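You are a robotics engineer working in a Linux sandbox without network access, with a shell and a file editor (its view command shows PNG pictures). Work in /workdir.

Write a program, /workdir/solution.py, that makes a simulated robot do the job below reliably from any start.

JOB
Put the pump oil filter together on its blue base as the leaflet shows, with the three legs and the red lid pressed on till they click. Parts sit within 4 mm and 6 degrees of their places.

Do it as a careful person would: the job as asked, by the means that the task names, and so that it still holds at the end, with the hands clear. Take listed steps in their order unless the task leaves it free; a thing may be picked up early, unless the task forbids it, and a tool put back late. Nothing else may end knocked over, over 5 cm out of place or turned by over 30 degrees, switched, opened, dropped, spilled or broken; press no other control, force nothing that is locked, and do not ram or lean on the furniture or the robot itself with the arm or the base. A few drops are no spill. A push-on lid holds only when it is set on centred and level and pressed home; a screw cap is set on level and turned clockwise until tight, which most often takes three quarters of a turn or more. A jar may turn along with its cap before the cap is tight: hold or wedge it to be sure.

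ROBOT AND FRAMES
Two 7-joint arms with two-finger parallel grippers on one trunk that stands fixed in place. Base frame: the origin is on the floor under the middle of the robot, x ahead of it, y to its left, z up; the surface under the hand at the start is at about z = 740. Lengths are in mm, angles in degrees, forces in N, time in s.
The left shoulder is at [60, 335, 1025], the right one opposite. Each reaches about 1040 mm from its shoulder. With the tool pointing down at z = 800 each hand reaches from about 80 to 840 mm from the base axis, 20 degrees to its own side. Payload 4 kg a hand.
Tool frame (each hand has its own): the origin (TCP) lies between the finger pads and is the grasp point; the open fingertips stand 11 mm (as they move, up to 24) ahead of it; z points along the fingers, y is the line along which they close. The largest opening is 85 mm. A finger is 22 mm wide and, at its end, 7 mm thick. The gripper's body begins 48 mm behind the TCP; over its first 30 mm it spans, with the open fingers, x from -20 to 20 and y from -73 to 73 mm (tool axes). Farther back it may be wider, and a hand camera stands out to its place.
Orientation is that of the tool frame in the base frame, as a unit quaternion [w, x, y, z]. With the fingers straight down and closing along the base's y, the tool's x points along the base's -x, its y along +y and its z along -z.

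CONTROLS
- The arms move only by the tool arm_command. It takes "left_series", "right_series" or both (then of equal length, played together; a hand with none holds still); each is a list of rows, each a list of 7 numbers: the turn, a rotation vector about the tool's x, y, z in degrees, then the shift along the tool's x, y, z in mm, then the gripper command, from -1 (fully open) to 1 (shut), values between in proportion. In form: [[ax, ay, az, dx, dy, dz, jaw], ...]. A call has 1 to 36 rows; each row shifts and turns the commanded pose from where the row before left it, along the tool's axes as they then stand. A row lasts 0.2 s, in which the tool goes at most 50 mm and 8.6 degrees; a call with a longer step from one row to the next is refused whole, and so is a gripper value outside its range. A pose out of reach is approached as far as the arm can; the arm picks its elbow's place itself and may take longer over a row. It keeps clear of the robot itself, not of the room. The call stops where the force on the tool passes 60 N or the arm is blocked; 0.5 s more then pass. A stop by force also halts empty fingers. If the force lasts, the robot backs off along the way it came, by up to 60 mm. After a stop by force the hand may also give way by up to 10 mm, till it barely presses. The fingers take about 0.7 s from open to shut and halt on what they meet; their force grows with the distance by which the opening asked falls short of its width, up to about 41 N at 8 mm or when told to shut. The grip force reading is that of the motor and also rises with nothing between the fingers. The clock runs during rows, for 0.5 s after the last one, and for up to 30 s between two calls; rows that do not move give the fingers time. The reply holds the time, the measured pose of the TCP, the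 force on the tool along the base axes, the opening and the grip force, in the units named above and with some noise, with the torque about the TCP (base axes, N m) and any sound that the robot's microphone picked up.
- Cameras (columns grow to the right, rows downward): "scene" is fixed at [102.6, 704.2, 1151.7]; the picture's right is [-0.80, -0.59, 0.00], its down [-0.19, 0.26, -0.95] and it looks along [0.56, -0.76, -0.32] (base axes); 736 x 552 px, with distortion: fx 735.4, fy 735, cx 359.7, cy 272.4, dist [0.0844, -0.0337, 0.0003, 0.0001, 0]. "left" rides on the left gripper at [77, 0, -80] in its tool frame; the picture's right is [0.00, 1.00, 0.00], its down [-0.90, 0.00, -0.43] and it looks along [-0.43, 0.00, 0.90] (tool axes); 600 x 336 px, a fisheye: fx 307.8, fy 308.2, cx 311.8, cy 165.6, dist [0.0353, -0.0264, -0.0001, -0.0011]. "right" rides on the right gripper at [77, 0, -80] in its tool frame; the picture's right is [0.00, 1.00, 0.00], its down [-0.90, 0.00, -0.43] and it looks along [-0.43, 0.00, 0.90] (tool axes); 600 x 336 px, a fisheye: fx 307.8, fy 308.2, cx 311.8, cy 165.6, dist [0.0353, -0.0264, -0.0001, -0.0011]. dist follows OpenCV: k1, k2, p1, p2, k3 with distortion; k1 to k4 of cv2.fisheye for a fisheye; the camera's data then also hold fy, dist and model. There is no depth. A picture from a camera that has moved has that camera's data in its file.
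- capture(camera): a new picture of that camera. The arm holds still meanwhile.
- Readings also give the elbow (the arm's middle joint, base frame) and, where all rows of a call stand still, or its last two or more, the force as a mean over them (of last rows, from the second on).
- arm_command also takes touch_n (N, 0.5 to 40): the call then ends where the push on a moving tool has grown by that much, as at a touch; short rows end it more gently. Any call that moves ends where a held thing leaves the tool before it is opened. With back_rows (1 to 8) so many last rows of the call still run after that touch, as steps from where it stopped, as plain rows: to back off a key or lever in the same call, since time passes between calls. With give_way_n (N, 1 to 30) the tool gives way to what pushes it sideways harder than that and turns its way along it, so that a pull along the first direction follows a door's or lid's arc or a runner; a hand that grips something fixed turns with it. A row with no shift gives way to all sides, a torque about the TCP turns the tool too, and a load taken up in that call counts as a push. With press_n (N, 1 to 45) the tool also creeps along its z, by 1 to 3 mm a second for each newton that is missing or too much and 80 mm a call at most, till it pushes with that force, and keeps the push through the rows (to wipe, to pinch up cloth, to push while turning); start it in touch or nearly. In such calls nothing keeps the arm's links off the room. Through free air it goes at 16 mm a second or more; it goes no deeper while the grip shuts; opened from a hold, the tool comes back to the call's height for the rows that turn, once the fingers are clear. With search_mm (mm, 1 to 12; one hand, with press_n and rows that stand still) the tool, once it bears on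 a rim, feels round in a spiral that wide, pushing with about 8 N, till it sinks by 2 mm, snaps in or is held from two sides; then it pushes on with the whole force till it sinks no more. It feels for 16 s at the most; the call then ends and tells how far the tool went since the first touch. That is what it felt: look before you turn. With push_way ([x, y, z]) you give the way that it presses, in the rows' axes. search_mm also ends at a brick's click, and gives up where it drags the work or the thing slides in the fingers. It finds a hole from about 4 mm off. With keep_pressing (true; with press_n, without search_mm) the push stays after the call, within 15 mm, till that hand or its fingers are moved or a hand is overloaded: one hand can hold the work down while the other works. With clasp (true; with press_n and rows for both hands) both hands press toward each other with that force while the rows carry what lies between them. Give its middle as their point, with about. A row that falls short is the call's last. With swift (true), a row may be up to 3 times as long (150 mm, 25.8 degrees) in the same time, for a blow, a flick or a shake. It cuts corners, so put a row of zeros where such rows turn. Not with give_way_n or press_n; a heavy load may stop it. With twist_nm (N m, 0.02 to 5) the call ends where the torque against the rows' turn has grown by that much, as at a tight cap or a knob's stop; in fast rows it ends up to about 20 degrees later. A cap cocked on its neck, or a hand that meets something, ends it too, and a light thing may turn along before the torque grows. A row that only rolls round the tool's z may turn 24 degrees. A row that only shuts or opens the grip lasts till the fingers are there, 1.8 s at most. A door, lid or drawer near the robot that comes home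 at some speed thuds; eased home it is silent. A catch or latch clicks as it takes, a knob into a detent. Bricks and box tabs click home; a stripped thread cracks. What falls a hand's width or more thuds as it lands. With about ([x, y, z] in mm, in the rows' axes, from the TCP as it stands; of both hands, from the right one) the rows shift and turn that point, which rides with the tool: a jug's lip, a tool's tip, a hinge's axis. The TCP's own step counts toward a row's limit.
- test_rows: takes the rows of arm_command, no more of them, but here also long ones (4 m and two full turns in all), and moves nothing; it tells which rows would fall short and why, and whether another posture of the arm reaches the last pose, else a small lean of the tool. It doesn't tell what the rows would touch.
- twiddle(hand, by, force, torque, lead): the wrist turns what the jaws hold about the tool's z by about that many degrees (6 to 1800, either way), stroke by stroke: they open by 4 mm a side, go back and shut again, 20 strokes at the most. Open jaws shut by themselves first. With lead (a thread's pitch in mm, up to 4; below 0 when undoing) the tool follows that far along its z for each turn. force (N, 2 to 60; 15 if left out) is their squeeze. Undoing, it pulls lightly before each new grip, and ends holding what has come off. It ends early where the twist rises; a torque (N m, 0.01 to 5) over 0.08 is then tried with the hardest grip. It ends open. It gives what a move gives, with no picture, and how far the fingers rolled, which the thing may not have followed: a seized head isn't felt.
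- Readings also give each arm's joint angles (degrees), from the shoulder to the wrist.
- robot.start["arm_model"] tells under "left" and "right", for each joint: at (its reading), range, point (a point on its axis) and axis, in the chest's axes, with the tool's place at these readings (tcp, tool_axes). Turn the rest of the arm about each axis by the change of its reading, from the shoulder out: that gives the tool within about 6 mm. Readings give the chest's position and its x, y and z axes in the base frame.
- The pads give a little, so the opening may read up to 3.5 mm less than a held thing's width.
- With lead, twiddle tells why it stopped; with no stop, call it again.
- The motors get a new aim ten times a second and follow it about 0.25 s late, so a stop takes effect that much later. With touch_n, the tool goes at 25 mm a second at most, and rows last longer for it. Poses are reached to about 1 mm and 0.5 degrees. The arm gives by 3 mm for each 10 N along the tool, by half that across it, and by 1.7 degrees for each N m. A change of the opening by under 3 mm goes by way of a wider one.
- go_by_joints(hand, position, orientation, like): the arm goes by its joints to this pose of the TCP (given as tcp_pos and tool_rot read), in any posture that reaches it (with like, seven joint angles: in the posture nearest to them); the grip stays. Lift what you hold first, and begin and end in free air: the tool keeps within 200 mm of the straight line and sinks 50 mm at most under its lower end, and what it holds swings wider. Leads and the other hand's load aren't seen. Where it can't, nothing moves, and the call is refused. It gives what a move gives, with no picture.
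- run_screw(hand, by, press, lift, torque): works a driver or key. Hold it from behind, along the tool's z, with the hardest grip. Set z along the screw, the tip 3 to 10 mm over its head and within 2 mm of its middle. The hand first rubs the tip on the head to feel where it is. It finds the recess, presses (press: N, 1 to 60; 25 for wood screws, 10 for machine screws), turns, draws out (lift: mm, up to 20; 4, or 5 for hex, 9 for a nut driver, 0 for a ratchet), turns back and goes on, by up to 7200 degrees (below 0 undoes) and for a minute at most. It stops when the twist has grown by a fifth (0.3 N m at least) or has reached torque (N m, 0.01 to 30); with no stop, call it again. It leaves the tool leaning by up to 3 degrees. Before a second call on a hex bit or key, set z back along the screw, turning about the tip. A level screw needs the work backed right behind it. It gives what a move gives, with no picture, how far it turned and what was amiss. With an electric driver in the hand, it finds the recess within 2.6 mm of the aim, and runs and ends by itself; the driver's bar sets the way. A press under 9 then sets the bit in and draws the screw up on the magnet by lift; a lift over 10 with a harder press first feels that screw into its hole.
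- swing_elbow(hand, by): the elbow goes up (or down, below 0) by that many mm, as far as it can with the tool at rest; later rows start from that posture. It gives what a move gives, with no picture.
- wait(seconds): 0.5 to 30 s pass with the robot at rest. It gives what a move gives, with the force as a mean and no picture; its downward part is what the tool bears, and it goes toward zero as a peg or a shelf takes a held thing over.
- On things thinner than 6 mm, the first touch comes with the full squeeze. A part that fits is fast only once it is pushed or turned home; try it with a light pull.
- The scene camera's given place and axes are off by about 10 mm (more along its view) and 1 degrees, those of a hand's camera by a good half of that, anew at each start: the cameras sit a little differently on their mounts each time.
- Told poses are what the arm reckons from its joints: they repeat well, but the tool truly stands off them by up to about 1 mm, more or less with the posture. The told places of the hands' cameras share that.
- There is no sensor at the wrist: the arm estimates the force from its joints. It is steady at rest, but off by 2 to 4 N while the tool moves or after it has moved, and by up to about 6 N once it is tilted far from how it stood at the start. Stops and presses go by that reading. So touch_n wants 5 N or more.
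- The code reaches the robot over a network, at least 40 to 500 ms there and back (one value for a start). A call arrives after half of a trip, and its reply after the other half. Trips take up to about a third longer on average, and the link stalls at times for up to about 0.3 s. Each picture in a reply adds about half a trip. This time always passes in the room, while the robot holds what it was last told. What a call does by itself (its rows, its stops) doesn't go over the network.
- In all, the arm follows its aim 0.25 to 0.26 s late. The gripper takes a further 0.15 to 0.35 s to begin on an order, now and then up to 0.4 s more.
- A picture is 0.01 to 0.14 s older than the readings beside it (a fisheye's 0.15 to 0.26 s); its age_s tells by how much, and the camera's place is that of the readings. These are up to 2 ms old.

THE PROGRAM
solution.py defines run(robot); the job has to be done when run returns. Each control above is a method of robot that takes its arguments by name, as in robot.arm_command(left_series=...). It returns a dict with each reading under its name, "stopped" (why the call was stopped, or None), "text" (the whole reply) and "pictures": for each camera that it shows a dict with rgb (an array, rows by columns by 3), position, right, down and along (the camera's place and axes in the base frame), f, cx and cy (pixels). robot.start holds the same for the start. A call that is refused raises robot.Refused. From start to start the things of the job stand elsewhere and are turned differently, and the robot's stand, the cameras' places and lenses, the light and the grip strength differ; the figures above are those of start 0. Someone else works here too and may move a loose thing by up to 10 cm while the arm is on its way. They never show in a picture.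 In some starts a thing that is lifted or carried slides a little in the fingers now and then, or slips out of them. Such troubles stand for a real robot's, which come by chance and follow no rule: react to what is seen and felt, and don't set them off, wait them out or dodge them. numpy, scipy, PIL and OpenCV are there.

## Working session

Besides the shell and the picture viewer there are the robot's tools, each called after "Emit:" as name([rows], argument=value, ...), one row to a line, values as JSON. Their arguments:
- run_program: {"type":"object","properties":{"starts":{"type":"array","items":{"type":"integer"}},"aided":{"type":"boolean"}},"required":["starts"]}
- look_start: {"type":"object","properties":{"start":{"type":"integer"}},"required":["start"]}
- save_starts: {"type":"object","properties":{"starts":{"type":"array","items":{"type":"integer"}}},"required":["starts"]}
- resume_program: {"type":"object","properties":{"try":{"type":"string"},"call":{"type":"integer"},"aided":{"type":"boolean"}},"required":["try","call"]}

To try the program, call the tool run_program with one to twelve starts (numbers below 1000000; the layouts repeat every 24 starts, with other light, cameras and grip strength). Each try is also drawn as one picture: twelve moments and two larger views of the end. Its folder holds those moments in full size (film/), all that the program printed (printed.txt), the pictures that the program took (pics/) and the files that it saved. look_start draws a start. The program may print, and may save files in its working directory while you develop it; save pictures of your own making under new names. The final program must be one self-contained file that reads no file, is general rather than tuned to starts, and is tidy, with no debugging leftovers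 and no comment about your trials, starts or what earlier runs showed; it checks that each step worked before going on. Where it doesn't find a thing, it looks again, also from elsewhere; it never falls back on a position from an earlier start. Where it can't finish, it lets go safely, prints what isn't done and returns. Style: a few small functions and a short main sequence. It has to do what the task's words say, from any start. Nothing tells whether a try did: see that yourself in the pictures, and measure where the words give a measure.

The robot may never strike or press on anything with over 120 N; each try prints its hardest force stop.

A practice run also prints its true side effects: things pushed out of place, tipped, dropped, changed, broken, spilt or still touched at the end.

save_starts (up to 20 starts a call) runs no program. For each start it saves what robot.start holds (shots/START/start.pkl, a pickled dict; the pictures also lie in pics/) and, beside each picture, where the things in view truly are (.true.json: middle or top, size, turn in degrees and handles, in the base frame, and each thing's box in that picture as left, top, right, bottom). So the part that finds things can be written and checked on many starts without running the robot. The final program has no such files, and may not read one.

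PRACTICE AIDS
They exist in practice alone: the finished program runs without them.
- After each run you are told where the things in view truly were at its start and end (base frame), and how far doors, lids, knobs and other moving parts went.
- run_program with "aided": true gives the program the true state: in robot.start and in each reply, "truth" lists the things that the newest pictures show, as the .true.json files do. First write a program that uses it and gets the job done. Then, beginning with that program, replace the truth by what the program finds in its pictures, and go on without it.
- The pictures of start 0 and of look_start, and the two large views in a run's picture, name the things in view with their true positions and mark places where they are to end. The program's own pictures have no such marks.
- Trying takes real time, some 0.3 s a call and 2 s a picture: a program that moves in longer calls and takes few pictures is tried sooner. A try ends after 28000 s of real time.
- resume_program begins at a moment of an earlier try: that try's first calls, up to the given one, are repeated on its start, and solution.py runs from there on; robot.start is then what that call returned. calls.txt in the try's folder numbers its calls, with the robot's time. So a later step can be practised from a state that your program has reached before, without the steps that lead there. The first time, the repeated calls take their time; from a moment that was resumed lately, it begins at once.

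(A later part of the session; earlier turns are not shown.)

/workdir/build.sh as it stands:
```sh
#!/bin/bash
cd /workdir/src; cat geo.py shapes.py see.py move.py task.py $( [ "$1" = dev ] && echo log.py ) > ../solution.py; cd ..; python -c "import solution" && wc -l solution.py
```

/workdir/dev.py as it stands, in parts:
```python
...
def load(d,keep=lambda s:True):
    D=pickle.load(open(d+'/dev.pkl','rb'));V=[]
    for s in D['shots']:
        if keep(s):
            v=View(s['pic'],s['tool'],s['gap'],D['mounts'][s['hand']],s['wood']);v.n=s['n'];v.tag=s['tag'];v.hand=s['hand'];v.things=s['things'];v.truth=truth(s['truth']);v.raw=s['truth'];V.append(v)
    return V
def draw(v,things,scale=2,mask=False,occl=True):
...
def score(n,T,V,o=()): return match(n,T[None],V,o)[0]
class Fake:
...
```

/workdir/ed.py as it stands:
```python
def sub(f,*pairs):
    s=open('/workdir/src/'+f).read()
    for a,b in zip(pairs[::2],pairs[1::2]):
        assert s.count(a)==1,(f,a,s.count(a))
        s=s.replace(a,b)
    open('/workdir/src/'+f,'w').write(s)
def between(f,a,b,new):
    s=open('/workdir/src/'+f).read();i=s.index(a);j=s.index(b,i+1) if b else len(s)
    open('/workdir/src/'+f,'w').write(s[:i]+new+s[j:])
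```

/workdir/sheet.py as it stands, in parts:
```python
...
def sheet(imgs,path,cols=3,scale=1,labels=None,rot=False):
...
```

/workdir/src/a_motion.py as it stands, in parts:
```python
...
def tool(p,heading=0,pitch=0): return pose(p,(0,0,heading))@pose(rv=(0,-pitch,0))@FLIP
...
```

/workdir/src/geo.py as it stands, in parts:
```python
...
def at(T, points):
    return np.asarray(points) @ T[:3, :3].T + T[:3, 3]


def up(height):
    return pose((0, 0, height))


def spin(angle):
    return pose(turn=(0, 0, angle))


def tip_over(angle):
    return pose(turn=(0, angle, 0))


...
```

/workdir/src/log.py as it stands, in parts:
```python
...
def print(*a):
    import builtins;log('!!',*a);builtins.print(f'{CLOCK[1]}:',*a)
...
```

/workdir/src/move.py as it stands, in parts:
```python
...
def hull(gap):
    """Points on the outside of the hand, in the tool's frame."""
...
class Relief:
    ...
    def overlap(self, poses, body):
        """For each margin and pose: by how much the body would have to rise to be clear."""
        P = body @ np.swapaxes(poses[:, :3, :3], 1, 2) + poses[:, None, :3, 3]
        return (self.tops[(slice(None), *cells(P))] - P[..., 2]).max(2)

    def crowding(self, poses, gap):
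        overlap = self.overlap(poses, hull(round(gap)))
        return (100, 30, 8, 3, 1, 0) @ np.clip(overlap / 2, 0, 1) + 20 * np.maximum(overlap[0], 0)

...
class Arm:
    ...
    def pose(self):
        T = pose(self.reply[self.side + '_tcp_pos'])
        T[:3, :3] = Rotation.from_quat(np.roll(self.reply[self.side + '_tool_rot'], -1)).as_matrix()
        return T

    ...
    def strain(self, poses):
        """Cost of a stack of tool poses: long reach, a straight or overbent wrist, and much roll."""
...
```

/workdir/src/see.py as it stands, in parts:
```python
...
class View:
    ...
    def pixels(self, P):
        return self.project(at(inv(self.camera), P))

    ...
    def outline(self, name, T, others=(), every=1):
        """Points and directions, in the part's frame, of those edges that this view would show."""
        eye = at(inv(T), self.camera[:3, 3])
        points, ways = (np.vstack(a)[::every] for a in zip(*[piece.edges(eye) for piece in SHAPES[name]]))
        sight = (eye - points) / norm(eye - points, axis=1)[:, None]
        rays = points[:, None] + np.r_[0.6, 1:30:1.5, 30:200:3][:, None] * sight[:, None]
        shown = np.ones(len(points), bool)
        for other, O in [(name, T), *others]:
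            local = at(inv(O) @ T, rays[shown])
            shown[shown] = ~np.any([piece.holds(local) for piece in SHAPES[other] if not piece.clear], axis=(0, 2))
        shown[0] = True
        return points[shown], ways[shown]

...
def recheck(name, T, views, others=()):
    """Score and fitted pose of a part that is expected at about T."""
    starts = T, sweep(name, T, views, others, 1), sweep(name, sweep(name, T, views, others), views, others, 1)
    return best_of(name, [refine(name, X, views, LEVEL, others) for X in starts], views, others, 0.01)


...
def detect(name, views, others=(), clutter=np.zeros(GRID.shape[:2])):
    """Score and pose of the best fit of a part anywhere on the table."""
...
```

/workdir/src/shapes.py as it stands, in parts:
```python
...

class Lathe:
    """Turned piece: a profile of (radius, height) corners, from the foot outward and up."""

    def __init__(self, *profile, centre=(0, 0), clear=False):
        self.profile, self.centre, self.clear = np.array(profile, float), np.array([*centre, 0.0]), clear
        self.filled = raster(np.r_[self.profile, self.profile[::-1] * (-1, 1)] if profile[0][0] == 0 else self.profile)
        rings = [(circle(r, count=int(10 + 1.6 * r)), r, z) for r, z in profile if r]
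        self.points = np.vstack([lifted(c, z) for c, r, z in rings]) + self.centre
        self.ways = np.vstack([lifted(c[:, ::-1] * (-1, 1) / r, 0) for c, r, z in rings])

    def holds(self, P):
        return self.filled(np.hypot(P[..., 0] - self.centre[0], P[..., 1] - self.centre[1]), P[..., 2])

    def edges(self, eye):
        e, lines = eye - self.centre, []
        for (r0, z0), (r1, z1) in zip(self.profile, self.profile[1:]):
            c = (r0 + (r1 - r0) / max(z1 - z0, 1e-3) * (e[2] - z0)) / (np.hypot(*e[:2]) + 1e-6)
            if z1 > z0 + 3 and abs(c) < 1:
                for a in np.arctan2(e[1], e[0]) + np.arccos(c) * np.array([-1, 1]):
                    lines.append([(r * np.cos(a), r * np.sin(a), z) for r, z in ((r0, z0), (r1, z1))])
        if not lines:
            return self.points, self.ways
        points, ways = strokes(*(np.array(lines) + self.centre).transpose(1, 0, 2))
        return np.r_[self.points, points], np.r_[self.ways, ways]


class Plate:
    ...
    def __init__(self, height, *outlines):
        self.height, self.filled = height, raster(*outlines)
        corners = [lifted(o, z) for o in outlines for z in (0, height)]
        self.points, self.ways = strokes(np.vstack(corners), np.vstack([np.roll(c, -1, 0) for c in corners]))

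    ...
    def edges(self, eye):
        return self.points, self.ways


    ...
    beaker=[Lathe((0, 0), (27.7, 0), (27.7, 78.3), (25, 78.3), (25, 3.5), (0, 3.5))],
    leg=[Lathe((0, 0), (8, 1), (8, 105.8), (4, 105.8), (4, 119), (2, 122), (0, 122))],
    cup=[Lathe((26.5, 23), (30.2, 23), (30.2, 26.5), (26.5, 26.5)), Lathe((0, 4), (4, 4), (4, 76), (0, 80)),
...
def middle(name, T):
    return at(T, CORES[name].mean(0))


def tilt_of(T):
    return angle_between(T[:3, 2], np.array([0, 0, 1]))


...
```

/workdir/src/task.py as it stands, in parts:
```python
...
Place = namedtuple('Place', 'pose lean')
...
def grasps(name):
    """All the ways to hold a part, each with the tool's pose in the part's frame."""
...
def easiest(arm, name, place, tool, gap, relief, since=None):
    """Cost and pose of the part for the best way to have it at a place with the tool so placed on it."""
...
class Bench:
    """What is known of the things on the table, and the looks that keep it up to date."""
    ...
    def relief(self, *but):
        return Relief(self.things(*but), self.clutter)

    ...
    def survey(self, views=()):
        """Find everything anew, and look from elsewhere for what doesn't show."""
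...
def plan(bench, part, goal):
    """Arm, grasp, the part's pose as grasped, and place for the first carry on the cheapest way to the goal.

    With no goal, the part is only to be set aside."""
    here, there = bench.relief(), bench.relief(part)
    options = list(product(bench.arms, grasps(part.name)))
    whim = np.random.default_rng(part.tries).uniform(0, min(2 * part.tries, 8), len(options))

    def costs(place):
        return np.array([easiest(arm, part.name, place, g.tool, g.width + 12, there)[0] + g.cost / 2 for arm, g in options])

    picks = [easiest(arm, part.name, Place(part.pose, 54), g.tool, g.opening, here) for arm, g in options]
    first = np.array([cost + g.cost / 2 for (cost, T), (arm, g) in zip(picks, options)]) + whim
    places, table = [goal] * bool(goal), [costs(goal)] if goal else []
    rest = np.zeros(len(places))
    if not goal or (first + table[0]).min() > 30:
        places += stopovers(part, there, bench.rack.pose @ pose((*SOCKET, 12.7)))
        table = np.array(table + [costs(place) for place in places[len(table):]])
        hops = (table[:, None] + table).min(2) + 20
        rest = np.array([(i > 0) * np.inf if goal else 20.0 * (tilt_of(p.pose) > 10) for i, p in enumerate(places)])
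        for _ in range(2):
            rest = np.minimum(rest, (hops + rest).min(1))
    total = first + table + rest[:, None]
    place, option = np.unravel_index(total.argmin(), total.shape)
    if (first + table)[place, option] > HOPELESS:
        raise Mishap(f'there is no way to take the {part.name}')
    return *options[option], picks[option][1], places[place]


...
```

```bash
cd /workdir && grep -v "^ *[0-9]* *[0-9.]*   [lr] " runs/012_start0/log.txt | sed -n 1,90p | cut -c1-170
```

```text
  2    7.2   swing [101.8, -386.0, 1440.1] [-48  10 -33  96   6  75  14]
  8   17.7 detect 0.86 base@[626.6 -38.7 740. ] t0.0 ERR[-0.1 -5.2 -0. ] t0
 16   32.9 MOUNT True [ 76.9  -3.6 -81.1] [0.11, -0.44, 0.19]
 18   43.6   swing [113.1, 356.9, 1441.0] [-22   8  -3  97   1  76  19]
 24   50.2 detect 0.70 base@[630.6 -26.3 740. ] t0.0 ERR[ 3.8  7.2 -0. ] t0
 32   65.1 MOUNT True [ 66.9  -3.  -71.7] [0.5, 0.68, -0.41]
 32   65.1 detect 0.88 base@[626.2 -32.7 740. ] t0.0 ERR[-0.5  0.8 -0. ] t0
 32   65.1 detect 0.68 rack@[730.3 235.8 740. ] t0.0
 32   65.1 detect 0.83 beaker@[588.  200.9 740. ] t0.0 ERR[-1.  -0.1  0. ] t0
 32   65.1 recheck 0.72 leg@[729.4 190.4 752. ] t0.0 ERR[-1.6  0.4  0. ] t0 moved [-0.9 -0.3  0. ]
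 32   65.1 recheck 0.73 leg@[730.5 235.5 752. ] t0.0 ERR[-0.5  0.5  0. ] t0 moved [ 0.2 -0.2  0. ]
 32   65.1 recheck 0.75 leg@[730.3 280.6 752. ] t0.0 ERR[-0.7  0.6 -0. ] t0 moved [ 0.  -0.1  0. ]
 32   65.1 detect 0.76 bracket@[436.9 -35.  740. ] t0.0 ERR[-0.2  0.2  0. ] t0
 32   65.1 detect 0.82 cup@[ 736.2 -201.   740. ] t0.0 ERR[0.2 1.  0. ] t0
 32   65.1 detect 0.86 strainer@[457.5 179.7 740. ] t0.0 ERR[-0.5  0.8  0. ] t0
 32   65.1 detect 0.78 cartridge@[ 653.2 -188.7  740. ] t0.0 ERR[-0.8  0.3  0. ] t0
 32   65.1 detect 0.87 spreader@[ 411.  -191.9  740. ] t0.0 ERR[ 0.   0.1 -0. ] t0
 32   65.1 detect 0.84 lid@[ 533.8 -244.2  740. ] t0.0 ERR[-0.2 -0.2  0. ] t0
 32   65.1 detect 0.82 funnel@[488.3 -69.3 740. ] t0.0 ERR[-0.7  0.7 -0. ] t0
 32   65.1 == PLAN beaker left grasp [ 0.   0.  71.9] lean 0 head -22 seat
 34   89.2   swing [101.2, -399.1, 1437.8] [-54  12 -42  96   8  76  11]
 36   92.9 recheck 0.87 beaker@[587.8 200.6 740. ] t0.0 ERR[-1.2 -0.4  0. ] t0 moved [-0.3 -0.3  0. ]
 39   97.2 recheck 0.78 beaker@[587.4 200.6 740. ] t0.0 ERR[-1.6 -0.4  0. ] t0 moved [-0.4  0.1  0. ]
 42  103.7 in_fingers 0.85 beaker@[626.4 -33.5 779.9] t0.2 ERR[-0.6 -0.4  0.8] t0 moved [ 0.3 -0.3  0.3]
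 42  103.7 recheck 0.86 base@[626.5 -33.3 740. ] t0.0 ERR[-0.1  0.2  0. ] t0 moved [ 0.3 -0.6  0. ]
 44  108.3 lower True off [0.1 0.  0.4]
 49  113.3 recheck 0.69 base@[626.9 -33.4 740. ] t0.0 ERR[ 0.2  0.2 -0. ] t0 moved [ 0.4 -0.  -0. ]
 49  113.3 INSPECT True True False beaker@[627.6 -33.3 752. ] t0.3 ERR[ 0.4 -0.4  0.8] t0 off [0.7 0.1 1. ]
 49  113.3 == PLAN leg left grasp [-3.3  0.  89.3] lean 8 head -47 seat
 51  116.8 recheck 0.81 leg@[730.  190.8 752. ] t0.0 ERR[-1.   0.8  0. ] t0 moved [0.6 0.4 0. ]
 54  121.3 recheck 0.76 leg@[729.7 190.9 752. ] t0.0 ERR[-1.3  0.9  0. ] t0 moved [-0.2  0.2  0. ]
 59  128.9 !! the leg slipped out
 67  140.4   swing [111.8, 355.0, 1442.1] [-20   8   0  97   0  75  20]
 73  147.1 recheck 0.86 base@[626.3 -32.9 740. ] t0.0 ERR[-0.4  0.6 -0. ] t0 moved [-0.6  0.4  0. ]
 73  147.1 recheck 0.87 rack@[730.3 235.2 740. ] t0.0 moved [-0.  -0.5  0. ]
 73  147.1 recheck 0.24 leg@[733.4 193.5 752. ] t0.0 ERR[  2.4 -41.5   0. ] t0 moved [ 3.6  2.6 -0. ]
 73  147.1 detect 0.74 leg@[583. 142. 748.] t90.0 ERR[15.8  1.3  3. ] t90
 73  147.1 recheck 0.68 leg@[729.9 235.4 752. ] t0.0 ERR[-1.1  0.4  0. ] t0 moved [-0.6 -0.1  0. ]
 73  147.1 recheck 0.73 leg@[730.5 280.3 752. ] t0.0 ERR[-0.5  0.3  0. ] t0 moved [ 0.2 -0.3  0. ]
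 73  147.1 recheck 0.83 bracket@[437.1 -35.3 740. ] t0.0 ERR[ 0.  -0.1  0. ] t0 moved [ 0.2 -0.3  0. ]
 73  147.1 recheck 0.84 cup@[ 736.3 -201.4  740. ] t0.0 ERR[ 0.3  0.6 -0. ] t0 moved [ 0.1 -0.4 -0. ]
 73  147.1 recheck 0.86 strainer@[457.6 179.5 740. ] t0.0 ERR[-0.4  0.6  0. ] t0 moved [ 0.1 -0.2  0. ]
 73  147.1 recheck 0.78 cartridge@[ 653.2 -188.9  740. ] t0.0 ERR[-0.8  0.   0. ] t0 moved [-0.  -0.3  0. ]
 73  147.1 recheck 0.87 spreader@[ 411.  -192.1  740. ] t0.0 ERR[ 0.  -0.1 -0. ] t0 moved [-0.  -0.2 -0. ]
 73  147.1 recheck 0.84 lid@[ 533.8 -244.5  740. ] t0.0 ERR[-0.2 -0.5  0. ] t0 moved [ 0.1 -0.3  0. ]
 73  147.1 recheck 0.82 funnel@[488.4 -69.4 740. ] t0.0 ERR[-0.6  0.6 -0. ] t0 moved [ 0.1 -0.1 -0. ]
 73  147.1 !! there is no way to take the leg
 75  164.4   swing [105.1, -374.0, 1440.9] [-39   9 -22  97   3  74  16]
 83  175.4   swing [109.0, 362.0, 1441.0] [-28   8  -9  97   1  75  18]
 89  182.3 recheck 0.86 base@[626.1 -32.7 740. ] t0.0 ERR[-0.6  0.8  0. ] t0 moved [-0.1  0.2  0. ]
 89  182.3 recheck 0.82 rack@[730.1 235.4 740. ] t0.0 moved [-0.2  0.2  0. ]
 89  182.3 recheck 0.75 leg@[583.  142.2 748. ] t90.0 ERR[15.9  0.9  3. ] t90 moved [-0.   0.3  0. ]
 89  182.3 recheck 0.65 leg@[730.  235.4 752. ] t0.0 ERR[-1.   0.4  0. ] t0 moved [0.2 0.1 0. ]
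 89  182.3 recheck 0.75 leg@[730.2 280.5 752. ] t0.0 ERR[-0.8  0.5  0. ] t0 moved [-0.3  0.1  0. ]
 89  182.3 recheck 0.81 bracket@[437.5 -35.1 740. ] t0.0 ERR[0.5 0.1 0. ] t0 moved [0.4 0.2 0. ]
 89  182.3 recheck 0.84 cup@[ 735.9 -200.9  740. ] t0.0 ERR[-0.1  1.1 -0. ] t0 moved [-0.3  0.5 -0. ]
 89  182.3 recheck 0.85 strainer@[457.7 179.8 740. ] t0.0 ERR[-0.3  0.8  0. ] t0 moved [0.1 0.3 0. ]
 89  182.3 recheck 0.77 cartridge@[ 653.2 -188.3  740. ] t0.0 ERR[-0.8  0.7  0. ] t0 moved [0.1 0.6 0. ]
 89  182.3 recheck 0.85 spreader@[ 411.1 -191.5  740. ] t0.0 ERR[ 0.1  0.5 -0. ] t0 moved [0.1 0.6 0. ]
 89  182.3 recheck 0.83 lid@[ 533.8 -244.   740. ] t0.0 ERR[-0.2 -0.   0. ] t0 moved [-0.1  0.5  0. ]
 89  182.3 recheck 0.80 funnel@[488.4 -68.8 740. ] t0.0 ERR[-0.6  1.2 -0. ] t0 moved [-0.   0.6  0. ]
 89  182.3 !! there is no way to take the leg
 91  196.6   swing [106.1, -380.1, 1440.1] [-42  10 -26  96   4  75  15]
 99  207.7   swing [107.8, 370.9, 1440.9] [-35   9 -18  97   3  75  17]
105  214.4 recheck 0.86 base@[626.2 -32.7 740. ] t0.0 ERR[-0.5  0.8  0. ] t0 moved [ 0. -0.  0.]
105  214.4 recheck 0.82 rack@[730.2 235.5 740. ] t0.0 moved [0.1 0.1 0. ]
105  214.4 recheck 0.74 leg@[583.2 142.  748. ] t90.0 ERR[16.2  0.3  3. ] t90 moved [ 0.2 -0.2  0. ]
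105  214.4 recheck 0.66 leg@[729.6 235.7 752. ] t0.0 ERR[-1.4  0.7  0. ] t0 moved [-0.4  0.3  0. ]
105  214.4 recheck 0.72 leg@[730.1 280.5 752. ] t0.0 ERR[-0.9  0.5  0. ] t0 moved [-0.   0.1  0. ]
105  214.4 recheck 0.82 bracket@[437.1 -35.2 740. ] t0.0 ERR[0. 0. 0.] t0 moved [-0.4 -0.1  0. ]
105  214.4 recheck 0.83 cup@[ 736.1 -201.2  740. ] t0.0 ERR[ 0.1  0.8 -0. ] t0 moved [ 0.2 -0.3 -0. ]
105  214.4 recheck 0.86 strainer@[457.5 179.9 740. ] t0.0 ERR[-0.5  0.9  0. ] t0 moved [-0.2  0.   0. ]
105  214.4 recheck 0.78 cartridge@[ 653.3 -189.   740. ] t0.0 ERR[-0.7 -0.   0. ] t0 moved [ 0.  -0.7  0. ]
105  214.4 recheck 0.86 spreader@[ 410.9 -191.9  740. ] t0.0 ERR[-0.1  0.1 -0. ] t0 moved [-0.2 -0.4 -0. ]
105  214.4 recheck 0.83 lid@[ 533.8 -244.4  740. ] t0.0 ERR[-0.2 -0.4  0. ] t0 moved [ 0.  -0.3  0. ]
105  214.4 recheck 0.80 funnel@[488.4 -69.2 740. ] t0.0 ERR[-0.6  0.8 -0. ] t0 moved [ 0.  -0.4  0. ]
105  214.4 !! there is no way to take the leg
107  229.1   swing [101.1, -391.2, 1439.1] [-51  11 -37  97   6  75  13]
115  240.2   swing [104.1, 379.0, 1439.9] [-43   9 -28  97   5  75  14]
121  246.8 recheck 0.86 base@[626.2 -32.8 740. ] t0.0 ERR[-0.5  0.7  0. ] t0 moved [ 0. -0. -0.]
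121  246.8 recheck 0.82 rack@[730.4 235.4 740. ] t0.0 moved [ 0.3 -0.1  0. ]
121  246.8 recheck 0.75 leg@[583.4 142.3 748. ] t90.0 ERR[16.4  0.5  3. ] t90 moved [0.2 0.3 0. ]
121  246.8 recheck 0.66 leg@[730.1 235.5 752. ] t0.0 ERR[-0.9  0.5  0. ] t0 moved [ 0.4 -0.2  0. ]
121  246.8 recheck 0.75 leg@[730.2 280.5 752. ] t0.0 ERR[-0.8  0.5  0. ] t0 moved [ 0.1 -0.   0. ]
121  246.8 recheck 0.82 bracket@[437.2 -35.3 740. ] t0.0 ERR[ 0.1 -0.1  0. ] t0 moved [ 0.1 -0.2  0. ]
121  246.8 recheck 0.85 cup@[ 736.2 -201.3  740. ] t0.0 ERR[ 0.2  0.7 -0. ] t0 moved [ 0.1 -0.   0. ]
121  246.8 recheck 0.86 strainer@[457.6 179.6 740. ] t0.0 ERR[-0.4  0.6  0. ] t0 moved [ 0.1 -0.2  0. ]
121  246.8 recheck 0.77 cartridge@[ 653.3 -188.8  740. ] t0.0 ERR[-0.7  0.2  0. ] t0 moved [0.  0.2 0. ]
121  246.8 recheck 0.87 spreader@[ 411.1 -191.9  740. ] t0.0 ERR[ 0.1  0.1 -0. ] t0 moved [ 0.2 -0.   0. ]
121  246.8 recheck 0.84 lid@[ 533.8 -244.3  740. ] t0.0 ERR[-0.2 -0.3  0. ] t0 moved [-0.  0.  0.]
```

```bash
cd /workdir && cat sheet.py; cat > t9.py <<'E'
from dev import *
V=load('runs/012_start0',lambda s:55<=s['n']<=75)
for v in V: print(v.n,v.tag,v.hand,v.tool[:3,3])
print([ (t['name'],t['centre'],t['tilt'],t['yaw']) for t in V[-1].raw])
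print([t for t in V[2].raw if t['name']=='stand leg'])
E
OMP_NUM_THREADS=1 python t9.py
```

```text
import pickle,sys,numpy as np,cv2
def sheet(imgs,path,cols=3,scale=1,labels=None,rot=False):
    out=[]
    for i,im in enumerate(imgs):
        im=np.ascontiguousarray(im[::-1,::-1] if rot else im)
        if scale!=1: im=cv2.resize(im,None,fx=scale,fy=scale,interpolation=cv2.INTER_CUBIC)
        im=im.copy()
        if im.ndim==2: im=cv2.cvtColor(im,cv2.COLOR_GRAY2RGB)
        cv2.putText(im,str(labels[i] if labels is not None else i),(4,16),0,0.55,(255,255,0),1,cv2.LINE_AA)
        out.append(im)
    h=max(i.shape[0] for i in out); w=max(i.shape[1] for i in out)
    rows=(len(out)+cols-1)//cols
    W=np.zeros((rows*h,cols*w,3),np.uint8)
    for i,im in enumerate(out): W[(i//cols)*h:(i//cols)*h+im.shape[0],(i%cols)*w:(i%cols)*w+im.shape[1]]=im
    cv2.imwrite(path,W[:,:,::-1])
57 ['bring', 'watch'] left [671.  115.9 872.3]
61 ['overview', 'look_from'] left [ 470.1  220.2 1040. ]
63 ['overview', 'look_from'] left [ 600.8  199.7 1040.8]
65 ['overview', 'look_from'] left [ 739.8  199.6 1039.9]
69 ['overview', 'look_from'] right [ 470.1 -219.9 1039.8]
71 ['overview', 'look_from'] right [ 600.1 -200.  1039.5]
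73 ['overview', 'look_from'] right [ 739.9 -200.5 1040.7]
[('filter base', [632.0, -47.0, 753.0], 0, -158.0), ('catch beaker', [627.0, -33.0, 790.0], 0, -76.0), ('cup bracket', [427.0, -50.0, 744.0], 0, 146.0), ('filter cup', [736.0, -202.0, 783.0], 0, 88.0), ('brass strainer', [458.0, 179.0, 745.0], 0, -114.0), ('paper cartridge', [654.0, -189.0, 766.0], 0, 92.0), ('spreader disc', [411.0, -192.0, 745.0], 0, -12.0), ('oil funnel', [489.0, -70.0, 768.0], 0, -11.0), ('stand leg', [731.0, 280.0, 813.0], 0, 90.0), ('stand leg', [731.0, 235.0, 813.0], 0, 90.0), ('stand leg', [627.0, 151.0, 748.0], 90, 98.0), ('filter lid', [534.0, -244.0, 754.0], 0, -176.0), ('filter leaflet', [887.0, -4.0, 873.0], 0, -89.0), ('short rotor', [676.0, -450.0, 748.0], 0, -90.0), ('tall rotor', [576.0, -450.0, 752.0], 0, -90.0)]
[{'name': 'stand leg', 'centre': [731.0, 280.0, 813.0], 'size': [16.0, 16.0, 122.0], 'yaw': 90.0, 'tilt': 0, 'foot_top_z': [752.0, 874.0]}, {'name': 'stand leg', 'centre': [731.0, 235.0, 813.0], 'size': [16.0, 16.0, 122.0], 'yaw': 90.0, 'tilt': 0, 'foot_top_z': [752.0, 874.0]}, {'name': 'stand leg', 'centre': [627.0, 151.0, 748.0], 'size': [16.0, 16.0, 122.0], 'yaw': 98.0, 'tilt': 90, 'foot_top_z': [737.0, 759.0]}]
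```

```bash
cd /workdir && cat > t9.py <<'E'
from dev import *
V=load('runs/012_start0',lambda s:55<=s['n']<=75)
b=Bench(Fake())
th=V[-1].things
W=V[1:]
f,T=detect('leg',W,[t for t in th if not (t[0]=='leg' and t[1][1,3]<200)])
print(f,T)
sheet([draw(v,[('leg',T)]) for v in V[:4]],'tmp/a.png',2,0.8)
E
OMP_NUM_THREADS=1 python t9.py
```

```text
0.7417490025204618 [[ -0.    -0.19   0.98 583.  ]
 [ -0.     0.98   0.19 141.97]
 [ -1.    -0.    -0.   748.  ]
 [  0.     0.     0.     1.  ]]
```

View /workdir/tmp/a.png

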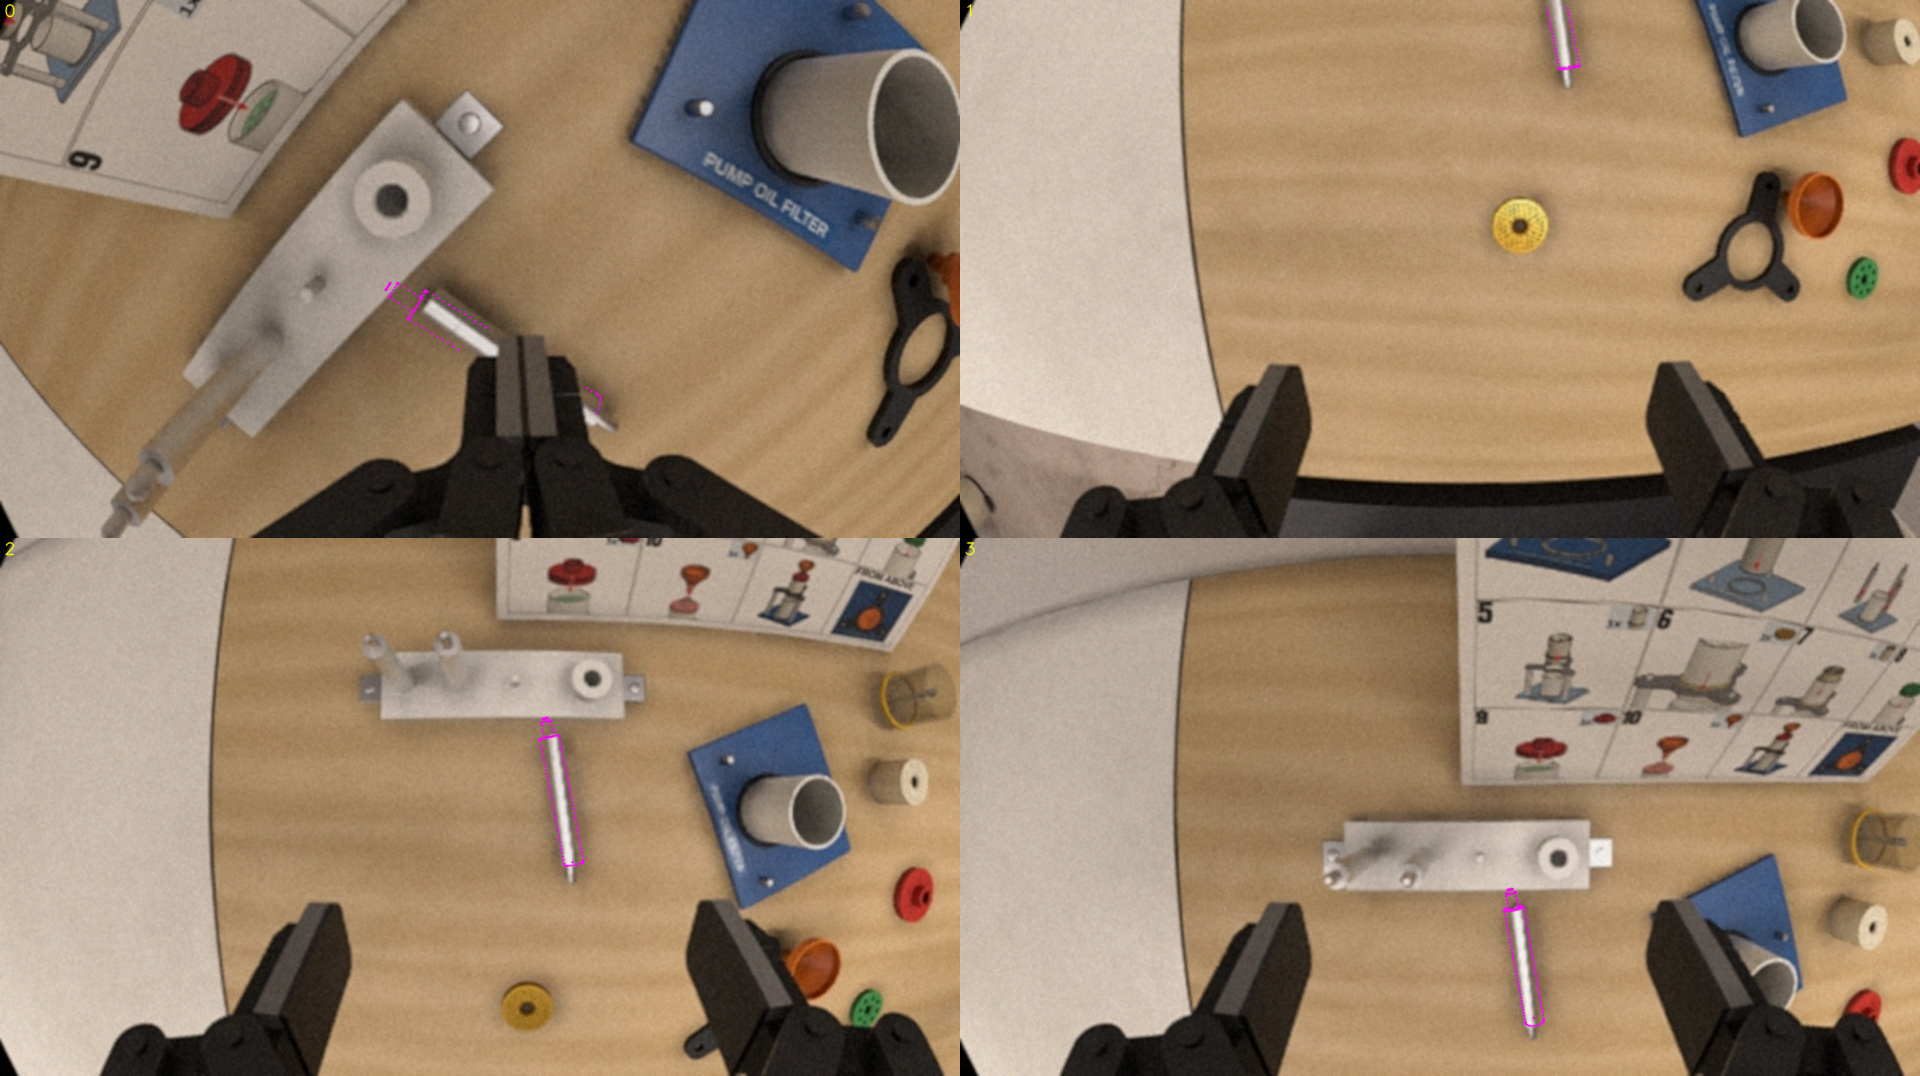

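```bash
cd /workdir && cat > t9.py <<'E'
from dev import *
V=load('runs/012_start0',lambda s:s['n']<=75 and 'overview' in s['tag'])
b=Bench(Fake())
b.survey([v for v in V if v.n<33])
b.parts[0].pose=b.parts[0].seat;b.parts[0].seated=True
b.survey([v for v in V if v.n>33])
part=b.parts[1];print(part.pose)
here=b.relief()
for flip in (0,1):
  if flip:
    m=pose(middle('leg',part.pose));part.pose=m@spin(180)@inv(m)@part.pose
    print(recheck('leg',part.pose,[v for v in V if v.n>33]))
  here=b.relief()
  for g in list(grasps('leg'))[:52]:
    a=b.arms[0]
    c,T=easiest(a,'leg',Place(part.pose,54),g.tool,g.opening,here)
    if c<np.inf:
        P=(T@g.tool)[None]
        print(g.tool[:3,3],f'{c:.1f} strain',a.strain(up(25)@P),'crowd',here.crowding(P,g.opening),here.overlap(P,hull(g.opening))[:,0],f'lean {180-tilt_of(P[0]):.0f}')
E
OMP_NUM_THREADS=1 python t9.py
```

```text
[[ -0.    -0.19   0.98 583.  ]
 [ -0.     0.98   0.19 141.97]
 [ -1.    -0.    -0.   748.  ]
 [  0.     0.     0.     1.  ]]
[16.68  0.   54.37] 11.2 strain [4.1] crowd [4.] [-0.24 -0.24 -0.24 12.26 16.26 18.26] lean 46
[12.51  0.   58.68] 227.9 strain [4.15] crowd [220.63] [ 3.93  3.93  3.93 18.43 20.43 22.43] lean 46
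[18.92  0.   57.88] 10.5 strain [4.24] crowd [4.] [-1.4 -1.4 -1.4 11.1 15.1 17.1] lean 38
[14.2   0.   61.58] 215.2 strain [4.3] crowd [208.62] [ 3.33  3.33  3.33 17.83 19.83 21.83] lean 38
[20.8   0.   61.52] 10.6 strain [5.06] crowd [4.] [-2.69 -2.69 -2.69  9.81 13.81 15.81] lean 30
[15.6   0.   64.52] 198.9 strain [5.21] crowd [192.2] [ 2.51  2.51  2.51 17.01 19.01 21.01] lean 30
[22.27  0.   65.2 ] 9.1 strain [4.23] crowd [4.] [-4.08 -4.08 -4.08 10.42 12.42 14.42] lean 22
[16.7   0.   67.45] 141.2 strain [4.25] crowd [136.12] [ 1.48  1.48  1.48 15.99 17.99 19.99] lean 22
[23.3   0.   68.86] 8.6 strain [4.27] crowd [4.] [-5.55 -5.55 -5.55  8.95 10.95 12.95] lean 14
[17.48  0.   70.32] 33.1 strain [4.29] crowd [28.42] [ 0.27  0.27  0.27 14.77 16.78 18.78] lean 14
[23.88  0.   72.43] 8.4 strain [4.31] crowd [4.] [-7.06 -7.06 -7.06  7.44  9.44 11.44] lean 6
[17.92  0.   73.06] 8.4 strain [4.32] crowd [4.] [-1.1 -1.1 -1.1 13.4 15.4 17.4] lean 6
[24.    0.   75.83] 8.4 strain [4.35] crowd [4.] [-7.83 -7.83 -7.83  6.29  8.67 10.67] lean 2
[18.    0.   75.62] 8.4 strain [4.35] crowd [4.] [-1.83 -1.83 -1.83 12.28 14.67 16.67] lean 2
[23.65  0.   79.  ] 8.6 strain [4.39] crowd [4.] [-6.3  -6.3  -6.3   6.29 10.2  12.2 ] lean 10
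[17.74  0.   77.96] 8.6 strain [4.38] crowd [4.] [-0.39 -0.39 -0.39 12.11 16.11 18.11] lean 10
[22.84  0.   81.88] 12.5 strain [7.97] crowd [4.] [-4.81 -4.81 -4.81  6.3  11.7  13.7 ] lean 18
[17.13  0.   80.03] 92.3 strain [7.55] crowd [84.21] [ 0.9  0.9  0.9 13.7 17.4 19.4] lean 18
[21.58  0.   84.41] 1043.6 strain [1038.47] crowd [4.] [-3.37 -3.37 -3.37  9.13 13.13 22.87] lean 26
[16.19  0.   81.78] 1220.1 strain [1036.52] crowd [182.44] [ 2.02  2.02  2.02 14.52 18.52 20.52] lean 26
[19.91  0.   86.55] 1076.5 strain [1070.66] crowd [4.] [-2.03 -2.03 -2.03 10.47 14.47 48.9 ] lean 34
[14.93  0.   83.19] 1270.6 strain [1067.74] crowd [200.94] [ 2.95  2.95  2.95 17.45 19.45 53.87] lean 34
[17.85  0.   88.24] 1118.3 strain [1111.57] crowd [4.] [-0.8  -0.8  -0.8  11.7  15.7  72.67] lean 42
[13.39  0.   84.23] 1325.5 strain [1107.66] crowd [215.19] [ 3.66  3.66  3.66 18.16 20.16 64.74] lean 42
[15.44  0.   89.47] 2379.0 strain [1159.61] crowd [1215.89] [ 53.69  58.69  63.69  68.69  76.69 100.69] lean 50
[11.58  0.   84.87] 2267.2 strain [1154.71] crowd [1109.] [48.35 53.35 58.35 63.35 71.35 95.35] lean 50
[-15.44   0.    89.47] 2377.9 strain [1155.18] crowd [1219.23] [ 53.86  58.86  63.86  68.86  76.86 108.18] lean 50
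[-11.58   0.    84.87] 2262.9 strain [1150.34] crowd [1109.] [ 48.35  53.35  58.35  63.35  71.35 124.36] lean 50
[-17.85   0.    88.24] 1727.1 strain [1082.74] crowd [625.83] [ 24.19  77.28 102.52 103.52 119.72 131.31] lean 50
[-13.39   0.    84.23] 1926.1 strain [1103.3] crowd [820.13] [ 33.91  38.91  43.91  48.91  56.91 110.03] lean 42
[-19.91   0.    86.55] 1260.9 strain [1048.59] crowd [206.09] [  3.2    4.67  51.62  78.58  91.78 105.58] lean 37
[-14.93   0.    83.19] 1354.6 strain [1046.23] crowd [302.19] [  8.01   8.01  19.7   57.43  83.39 110.39] lean 37
[-21.58   0.    84.41] 1039.3 strain [1034.1] crowd [4.] [-3.37 -3.37 -3.37  9.13 13.13 80.19] lean 26
[-16.19   0.    81.78] 1215.8 strain [1032.19] crowd [182.44] [ 2.02  2.02  2.02 14.52 18.52 85.58] lean 26
[-22.84   0.    81.88] 8.2 strain [3.64] crowd [4.] [-4.81 -4.81 -4.81  6.3  11.7  67.28] lean 18
[-17.13   0.    80.03] 88.0 strain [3.24] crowd [84.21] [ 0.9   0.9   0.9  13.7  17.4  72.99] lean 18
[-23.65   0.    79.  ] 4.3 strain [0.09] crowd [4.] [-6.3  -6.3  -6.3   6.29 10.2  52.58] lean 10
[-17.74   0.    77.96] 4.3 strain [0.09] crowd [4.] [-0.39 -0.39 -0.39 12.11 16.11 58.49] lean 10
[-24.     0.    75.83] 4.1 strain [0.1] crowd [4.] [-7.83 -7.83 -7.83  6.29  8.67 42.01] lean 2
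[-18.     0.    75.62] 4.1 strain [0.1] crowd [4.] [-1.83 -1.83 -1.83 12.28 14.67 48.  ] lean 2
[-23.88   0.    72.43] 4.2 strain [0.1] crowd [4.] [-7.06 -7.06 -7.06  7.44  9.44 27.59] lean 6
[-17.92   0.    73.06] 4.2 strain [0.1] crowd [4.] [-1.1  -1.1  -1.1  13.4  15.4  33.56] lean 6
[-23.3    0.    68.86] 4.4 strain [0.1] crowd [4.] [-5.55 -5.55 -5.55  8.95 10.95 12.95] lean 14
(np.float64(0.6863321659946524), array([[  0.  ,   0.18,  -0.98, 687.01],
       [  0.  ,  -0.98,  -0.18, 164.28],
       [ -1.  ,   0.  ,  -0.  , 748.  ],
       [  0.  ,   0.  ,   0.  ,   1.  ]]))
[16.68  0.   54.37] 1441.9 strain [1106.56] crowd [332.19] [  9.51  23.62  24.62  25.62  25.62 127.61] lean 46
[12.51  0.   58.68] 1753.6 strain [1102.8] crowd [647.72] [ 25.29  27.79  28.79  29.79  29.79 131.78] lean 46
[18.92  0.   57.88] 1318.8 strain [1066.52] crowd [250.04] [  5.4   6.4   7.4  13.1  15.1 110.4] lean 38
[14.2   0.   61.58] 1410.6 strain [1063.71] crowd [344.6] [ 10.13  11.13  12.13  15.83  19.83 115.13] lean 38
[20.8   0.   61.52] 201.9 strain [2.69] crowd [193.36] [  2.57   2.57  12.26  15.26  88.91 105.11] lean 33
[15.6   0.   64.52] 301.7 strain [2.18] crowd [293.74] [  7.59  16.28  19.28  22.28  24.28 110.13] lean 33
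[22.27  0.   65.2 ] 6.0 strain [1.18] crowd [4.] [-4.08 -4.08 -4.08 10.42 12.42 73.75] lean 22
[16.7   0.   67.45] 137.9 strain [0.94] crowd [136.12] [ 1.48  1.48  1.48 13.99 17.99 79.31] lean 22
[23.3   0.   68.86] 4.5 strain [0.11] crowd [4.] [-5.55 -5.55 -5.55  8.95 10.95 55.42] lean 14
[17.48  0.   70.32] 28.9 strain [0.11] crowd [28.42] [ 0.27  0.27  0.27 13.44 16.78 61.24] lean 14
[23.88  0.   72.43] 4.2 strain [0.11] crowd [4.] [-7.06 -7.06 -7.06  7.44  9.44 35.52] lean 6
[17.92  0.   73.06] 4.2 strain [0.11] crowd [4.] [-1.1  -1.1  -1.1  12.83 15.4  28.29] lean 6
[24.    0.   75.83] 4.1 strain [0.11] crowd [4.] [-7.83 -7.83 -7.83  6.48  8.67 10.85] lean 2
[18.    0.   75.62] 4.1 strain [0.11] crowd [4.] [-1.83 -1.83 -1.83 12.47 14.67 16.67] lean 2
[23.65  0.   79.  ] 4.3 strain [0.11] crowd [4.] [-6.3  -6.3  -6.3   7.24 10.2  12.2 ] lean 10
[17.74  0.   77.96] 4.3 strain [0.11] crowd [4.] [-0.39 -0.39 -0.39 13.15 16.11 18.11] lean 10
[22.84  0.   81.88] 4.7 strain [0.11] crowd [4.] [-4.81 -4.81 -4.81  8.   11.7  13.7 ] lean 18
[17.13  0.   80.03] 84.9 strain [0.11] crowd [84.21] [ 0.9  0.9  0.9 15.4 17.4 19.4] lean 18
[21.58  0.   84.41] 6.0 strain [0.8] crowd [4.] [-3.37 -3.37 -3.37 11.13 13.13 15.13] lean 26
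[16.19  0.   81.78] 184.5 strain [0.94] crowd [182.44] [ 2.02  2.02  2.02 16.52 18.52 20.52] lean 26
[19.91  0.   86.55] 6.4 strain [0.5] crowd [4.] [-2.03 -2.03 -2.03 12.47 14.47 16.47] lean 34
[14.93  0.   83.19] 203.4 strain [0.54] crowd [200.94] [ 2.95  2.95  2.95 15.45 19.45 21.45] lean 34
[17.85  0.   88.24] 6.8 strain [0.11] crowd [4.] [-0.8 -0.8 -0.8 13.7 15.7 17.7] lean 42
[13.39  0.   84.23] 218.0 strain [0.11] crowd [215.19] [ 3.66  3.66  3.66 16.16 20.16 22.16] lean 42
[15.44  0.   89.47] 33.3 strain [0.11] crowd [29.65] [ 0.29  0.29  0.29 12.79 16.79 18.79] lean 50
[11.58  0.   84.87] 228.5 strain [0.11] crowd [224.9] [ 4.14  4.14  4.14 18.65 20.65 22.65] lean 50
[-15.44   0.    89.47] 286.4 strain [3.69] crowd [279.23] [ 6.86 17.86 18.86 19.86 19.86 19.86] lean 50
[-11.58   0.    84.87] 363.6 strain [3.74] crowd [356.36] [10.72 21.72 22.72 23.72 23.72 23.72] lean 50
[-17.85   0.    88.24] 10.4 strain [3.7] crowd [4.] [-0.8 -0.8 -0.8 13.7 15.7 17.7] lean 42
[-13.39   0.    84.23] 221.6 strain [3.75] crowd [215.19] [ 3.66  3.66  3.66 16.16 20.16 22.16] lean 42
[-19.91   0.    86.55] 10.0 strain [4.11] crowd [4.] [-2.03 -2.03 -2.03 12.47 14.47 16.47] lean 34
[-14.93   0.    83.19] 207.0 strain [4.18] crowd [200.94] [ 2.95  2.95  2.95 15.45 19.45 21.45] lean 34
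[-21.58   0.    84.41] 9.6 strain [4.44] crowd [4.] [-3.37 -3.37 -3.37 11.13 13.13 15.13] lean 26
[-16.19   0.    81.78] 188.2 strain [4.6] crowd [182.44] [ 2.02  2.02  2.02 16.52 18.52 20.52] lean 26
[-22.84   0.    81.88] 8.3 strain [3.77] crowd [4.] [-4.81 -4.81 -4.81  8.   11.7  13.7 ] lean 18
[-17.13   0.    80.03] 88.6 strain [3.8] crowd [84.21] [ 0.9  0.9  0.9 15.4 17.4 19.4] lean 18
[-23.65   0.    79.  ] 8.0 strain [3.81] crowd [4.] [-6.3  -6.3  -6.3   7.24 10.2  12.2 ] lean 10
[-17.74   0.    77.96] 8.0 strain [3.82] crowd [4.] [-0.39 -0.39 -0.39 13.15 16.11 18.11] lean 10
[-24.     0.    75.83] 7.9 strain [3.84] crowd [4.] [-7.83 -7.83 -7.83  6.48  8.67 10.85] lean 2
[-18.     0.    75.62] 7.9 strain [3.85] crowd [4.] [-1.83 -1.83 -1.83 12.47 14.67 16.67] lean 2
[-23.88   0.    72.43] 8.0 strain [3.88] crowd [4.] [-7.06 -7.06 -7.06  7.44  9.44 11.44] lean 6
[-17.92   0.    73.06] 7.9 strain [3.88] crowd [4.] [-1.1  -1.1  -1.1  12.83 15.4  17.4 ] lean 6
[-23.3    0.    68.86] 8.3 strain [3.93] crowd [4.] [-5.55 -5.55 -5.55  8.95 10.95 12.95] lean 14
```

```bash
cd /workdir && cat > t9.py <<'E'
from dev import *
V=load('runs/012_start0',lambda s:55<=s['n']<=75)
W=V[1:]
th=[t for t in V[-1].things if not (t[0]=='leg' and t[1][1,3]<200)]
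f,T=detect('leg',W,th)
m=pose(middle('leg',T));F=m@spin(180)@inv(m)@T
f2,F=recheck('leg',F,W)
ims=[]
for X in (None,T,F):
  for v in (V[0],V[2],V[3]):
    c=v.pixels(middle('leg',T)[None])[0]*4
    im=draw(v,[('leg',X)] if X is not None else [],4)
    x,y=int(np.clip(c[0]-250,0,1900)),int(np.clip(c[1]-250,0,1344-500))
    ims.append(im[y:y+500,x:x+500])
    if X is not None: print(score('leg',X,[v]))
sheet(ims,'tmp/a.png',3,0.8)
E
OMP_NUM_THREADS=1 python t9.py
```

```text
0.2905480372240944
0.6335035817900427
0.6559196603802251
0.32007266566054815
0.6146276157447893
0.7104809361970182
```

View /workdir/tmp/a.png

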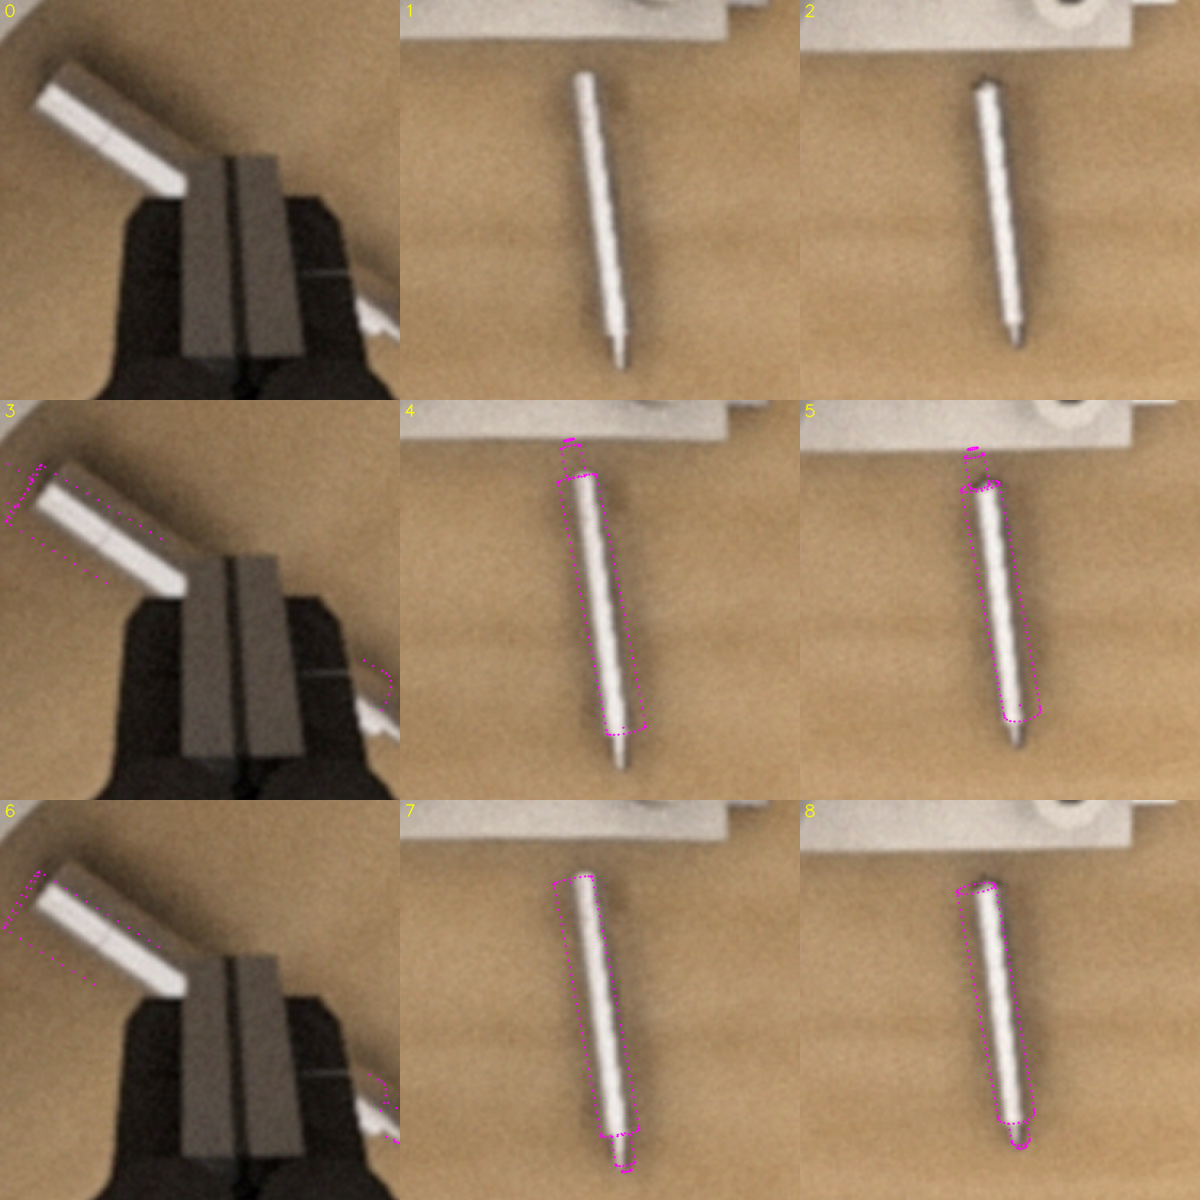

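```bash
cd /workdir && cat > e.py <<'E'
from ed import *
sub('shapes.py',
"""    def __init__(self, *profile, centre=(0, 0), clear=False):
        self.profile, self.centre, self.clear = np.array(profile, float), np.array([*centre, 0.0]), clear
""","""    def __init__(self, *profile, centre=(0, 0), clear=False, shiny=False):
        self.profile, self.centre, self.clear, self.shiny = np.array(profile, float), np.array([*centre, 0.0]), clear, shiny
""",
"""    def edges(self, eye):
        e, lines = eye - self.centre, []
""","""    def edges(self, eye, sky):
        \"\"\"The rings, and the flanks' outlines; a shiny piece on its side shows the band that mirrors the ceiling.\"\"\"
        e, lines, band = eye - self.centre, [], self.shiny and abs(sky[2]) < 0.5
        facing = e[:2] / norm(e[:2]) + band * sky[:2]
""",
"""                for a in np.arctan2(e[1], e[0]) + np.arccos(c) * np.array([-1, 1]):""",
"""                for a in np.arctan2(*facing[::-1]) + (BAND if band else np.arccos(c)) * np.array([-1, 1]):""",
"    def edges(self, eye):\n        return self.points","    def edges(self, eye, sky):\n        return self.points",
"(2, 122), (0, 122))]","(2, 122), (0, 122), shiny=True)]",
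"class Lathe:","BAND = 0.52\nclass Lathe:")
sub('see.py',"piece.edges(eye) for","piece.edges(eye, T[2, :3]) for")
sub('task.py',"""        rest = np.array([(i > 0) * np.inf if goal else 20.0 * (tilt_of(p.pose) > 10) for i, p in enumerate(places)])""",
"""        rest = np.array([1000.0 * (p is not goal) if goal else 20.0 * (tilt_of(p.pose) > 10) for p in places])""")
E
python e.py; cat > t9.py <<'E'
import dev
from dev import *
V=load('runs/012_start0',lambda s:s['n']>=55)
print(len(V))
th=[t for t in V[6].things if not (t[0]=='leg' and t[1][1,3]<200)]
T0=pose((627,151,748),(0,0,188))@tip_over(90)@up(-61)
for B in (.4,.45,.52,.6,.7,.78):
    dev.BAND=B
    W=[V[0],V[2],V[3],V[5],V[6]]
    f,T=recheck('leg',T0,W)
    m=pose(middle('leg',T));F=m@spin(180)@inv(m)@T
    f2,F=recheck('leg',F,W)
    print(B,f'{f:.2f} {f2:.2f}',at(T,(0,0,61)),np.degrees(np.arctan2(T[1,2],T[0,2])),np.array([score('leg',T,[v]) for v in W]))
E
OMP_NUM_THREADS=1 python t9.py
```

```text
61
0.4 0.80 0.79 [640.64 153.99 748.  ] -172.4752304145278 [0.75 0.76 0.85 0.66 0.86]
0.45 0.81 0.80 [640.69 154.12 748.  ] -172.5020606698137 [0.76 0.76 0.86 0.66 0.86]
0.52 0.81 0.80 [640.67 154.11 748.  ] -172.59198395985868 [0.77 0.77 0.86 0.66 0.86]
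0.6 0.81 0.80 [640.7  153.99 748.  ] -172.93521223461366 [0.77 0.77 0.86 0.66 0.86]
0.7 0.80 0.79 [640.72 154.24 748.  ] -172.88445804624052 [0.72 0.77 0.86 0.66 0.86]
0.78 0.79 0.78 [640.81 154.88 748.  ] -172.65015066962818 [0.61 0.75 0.85 0.66 0.86]
```

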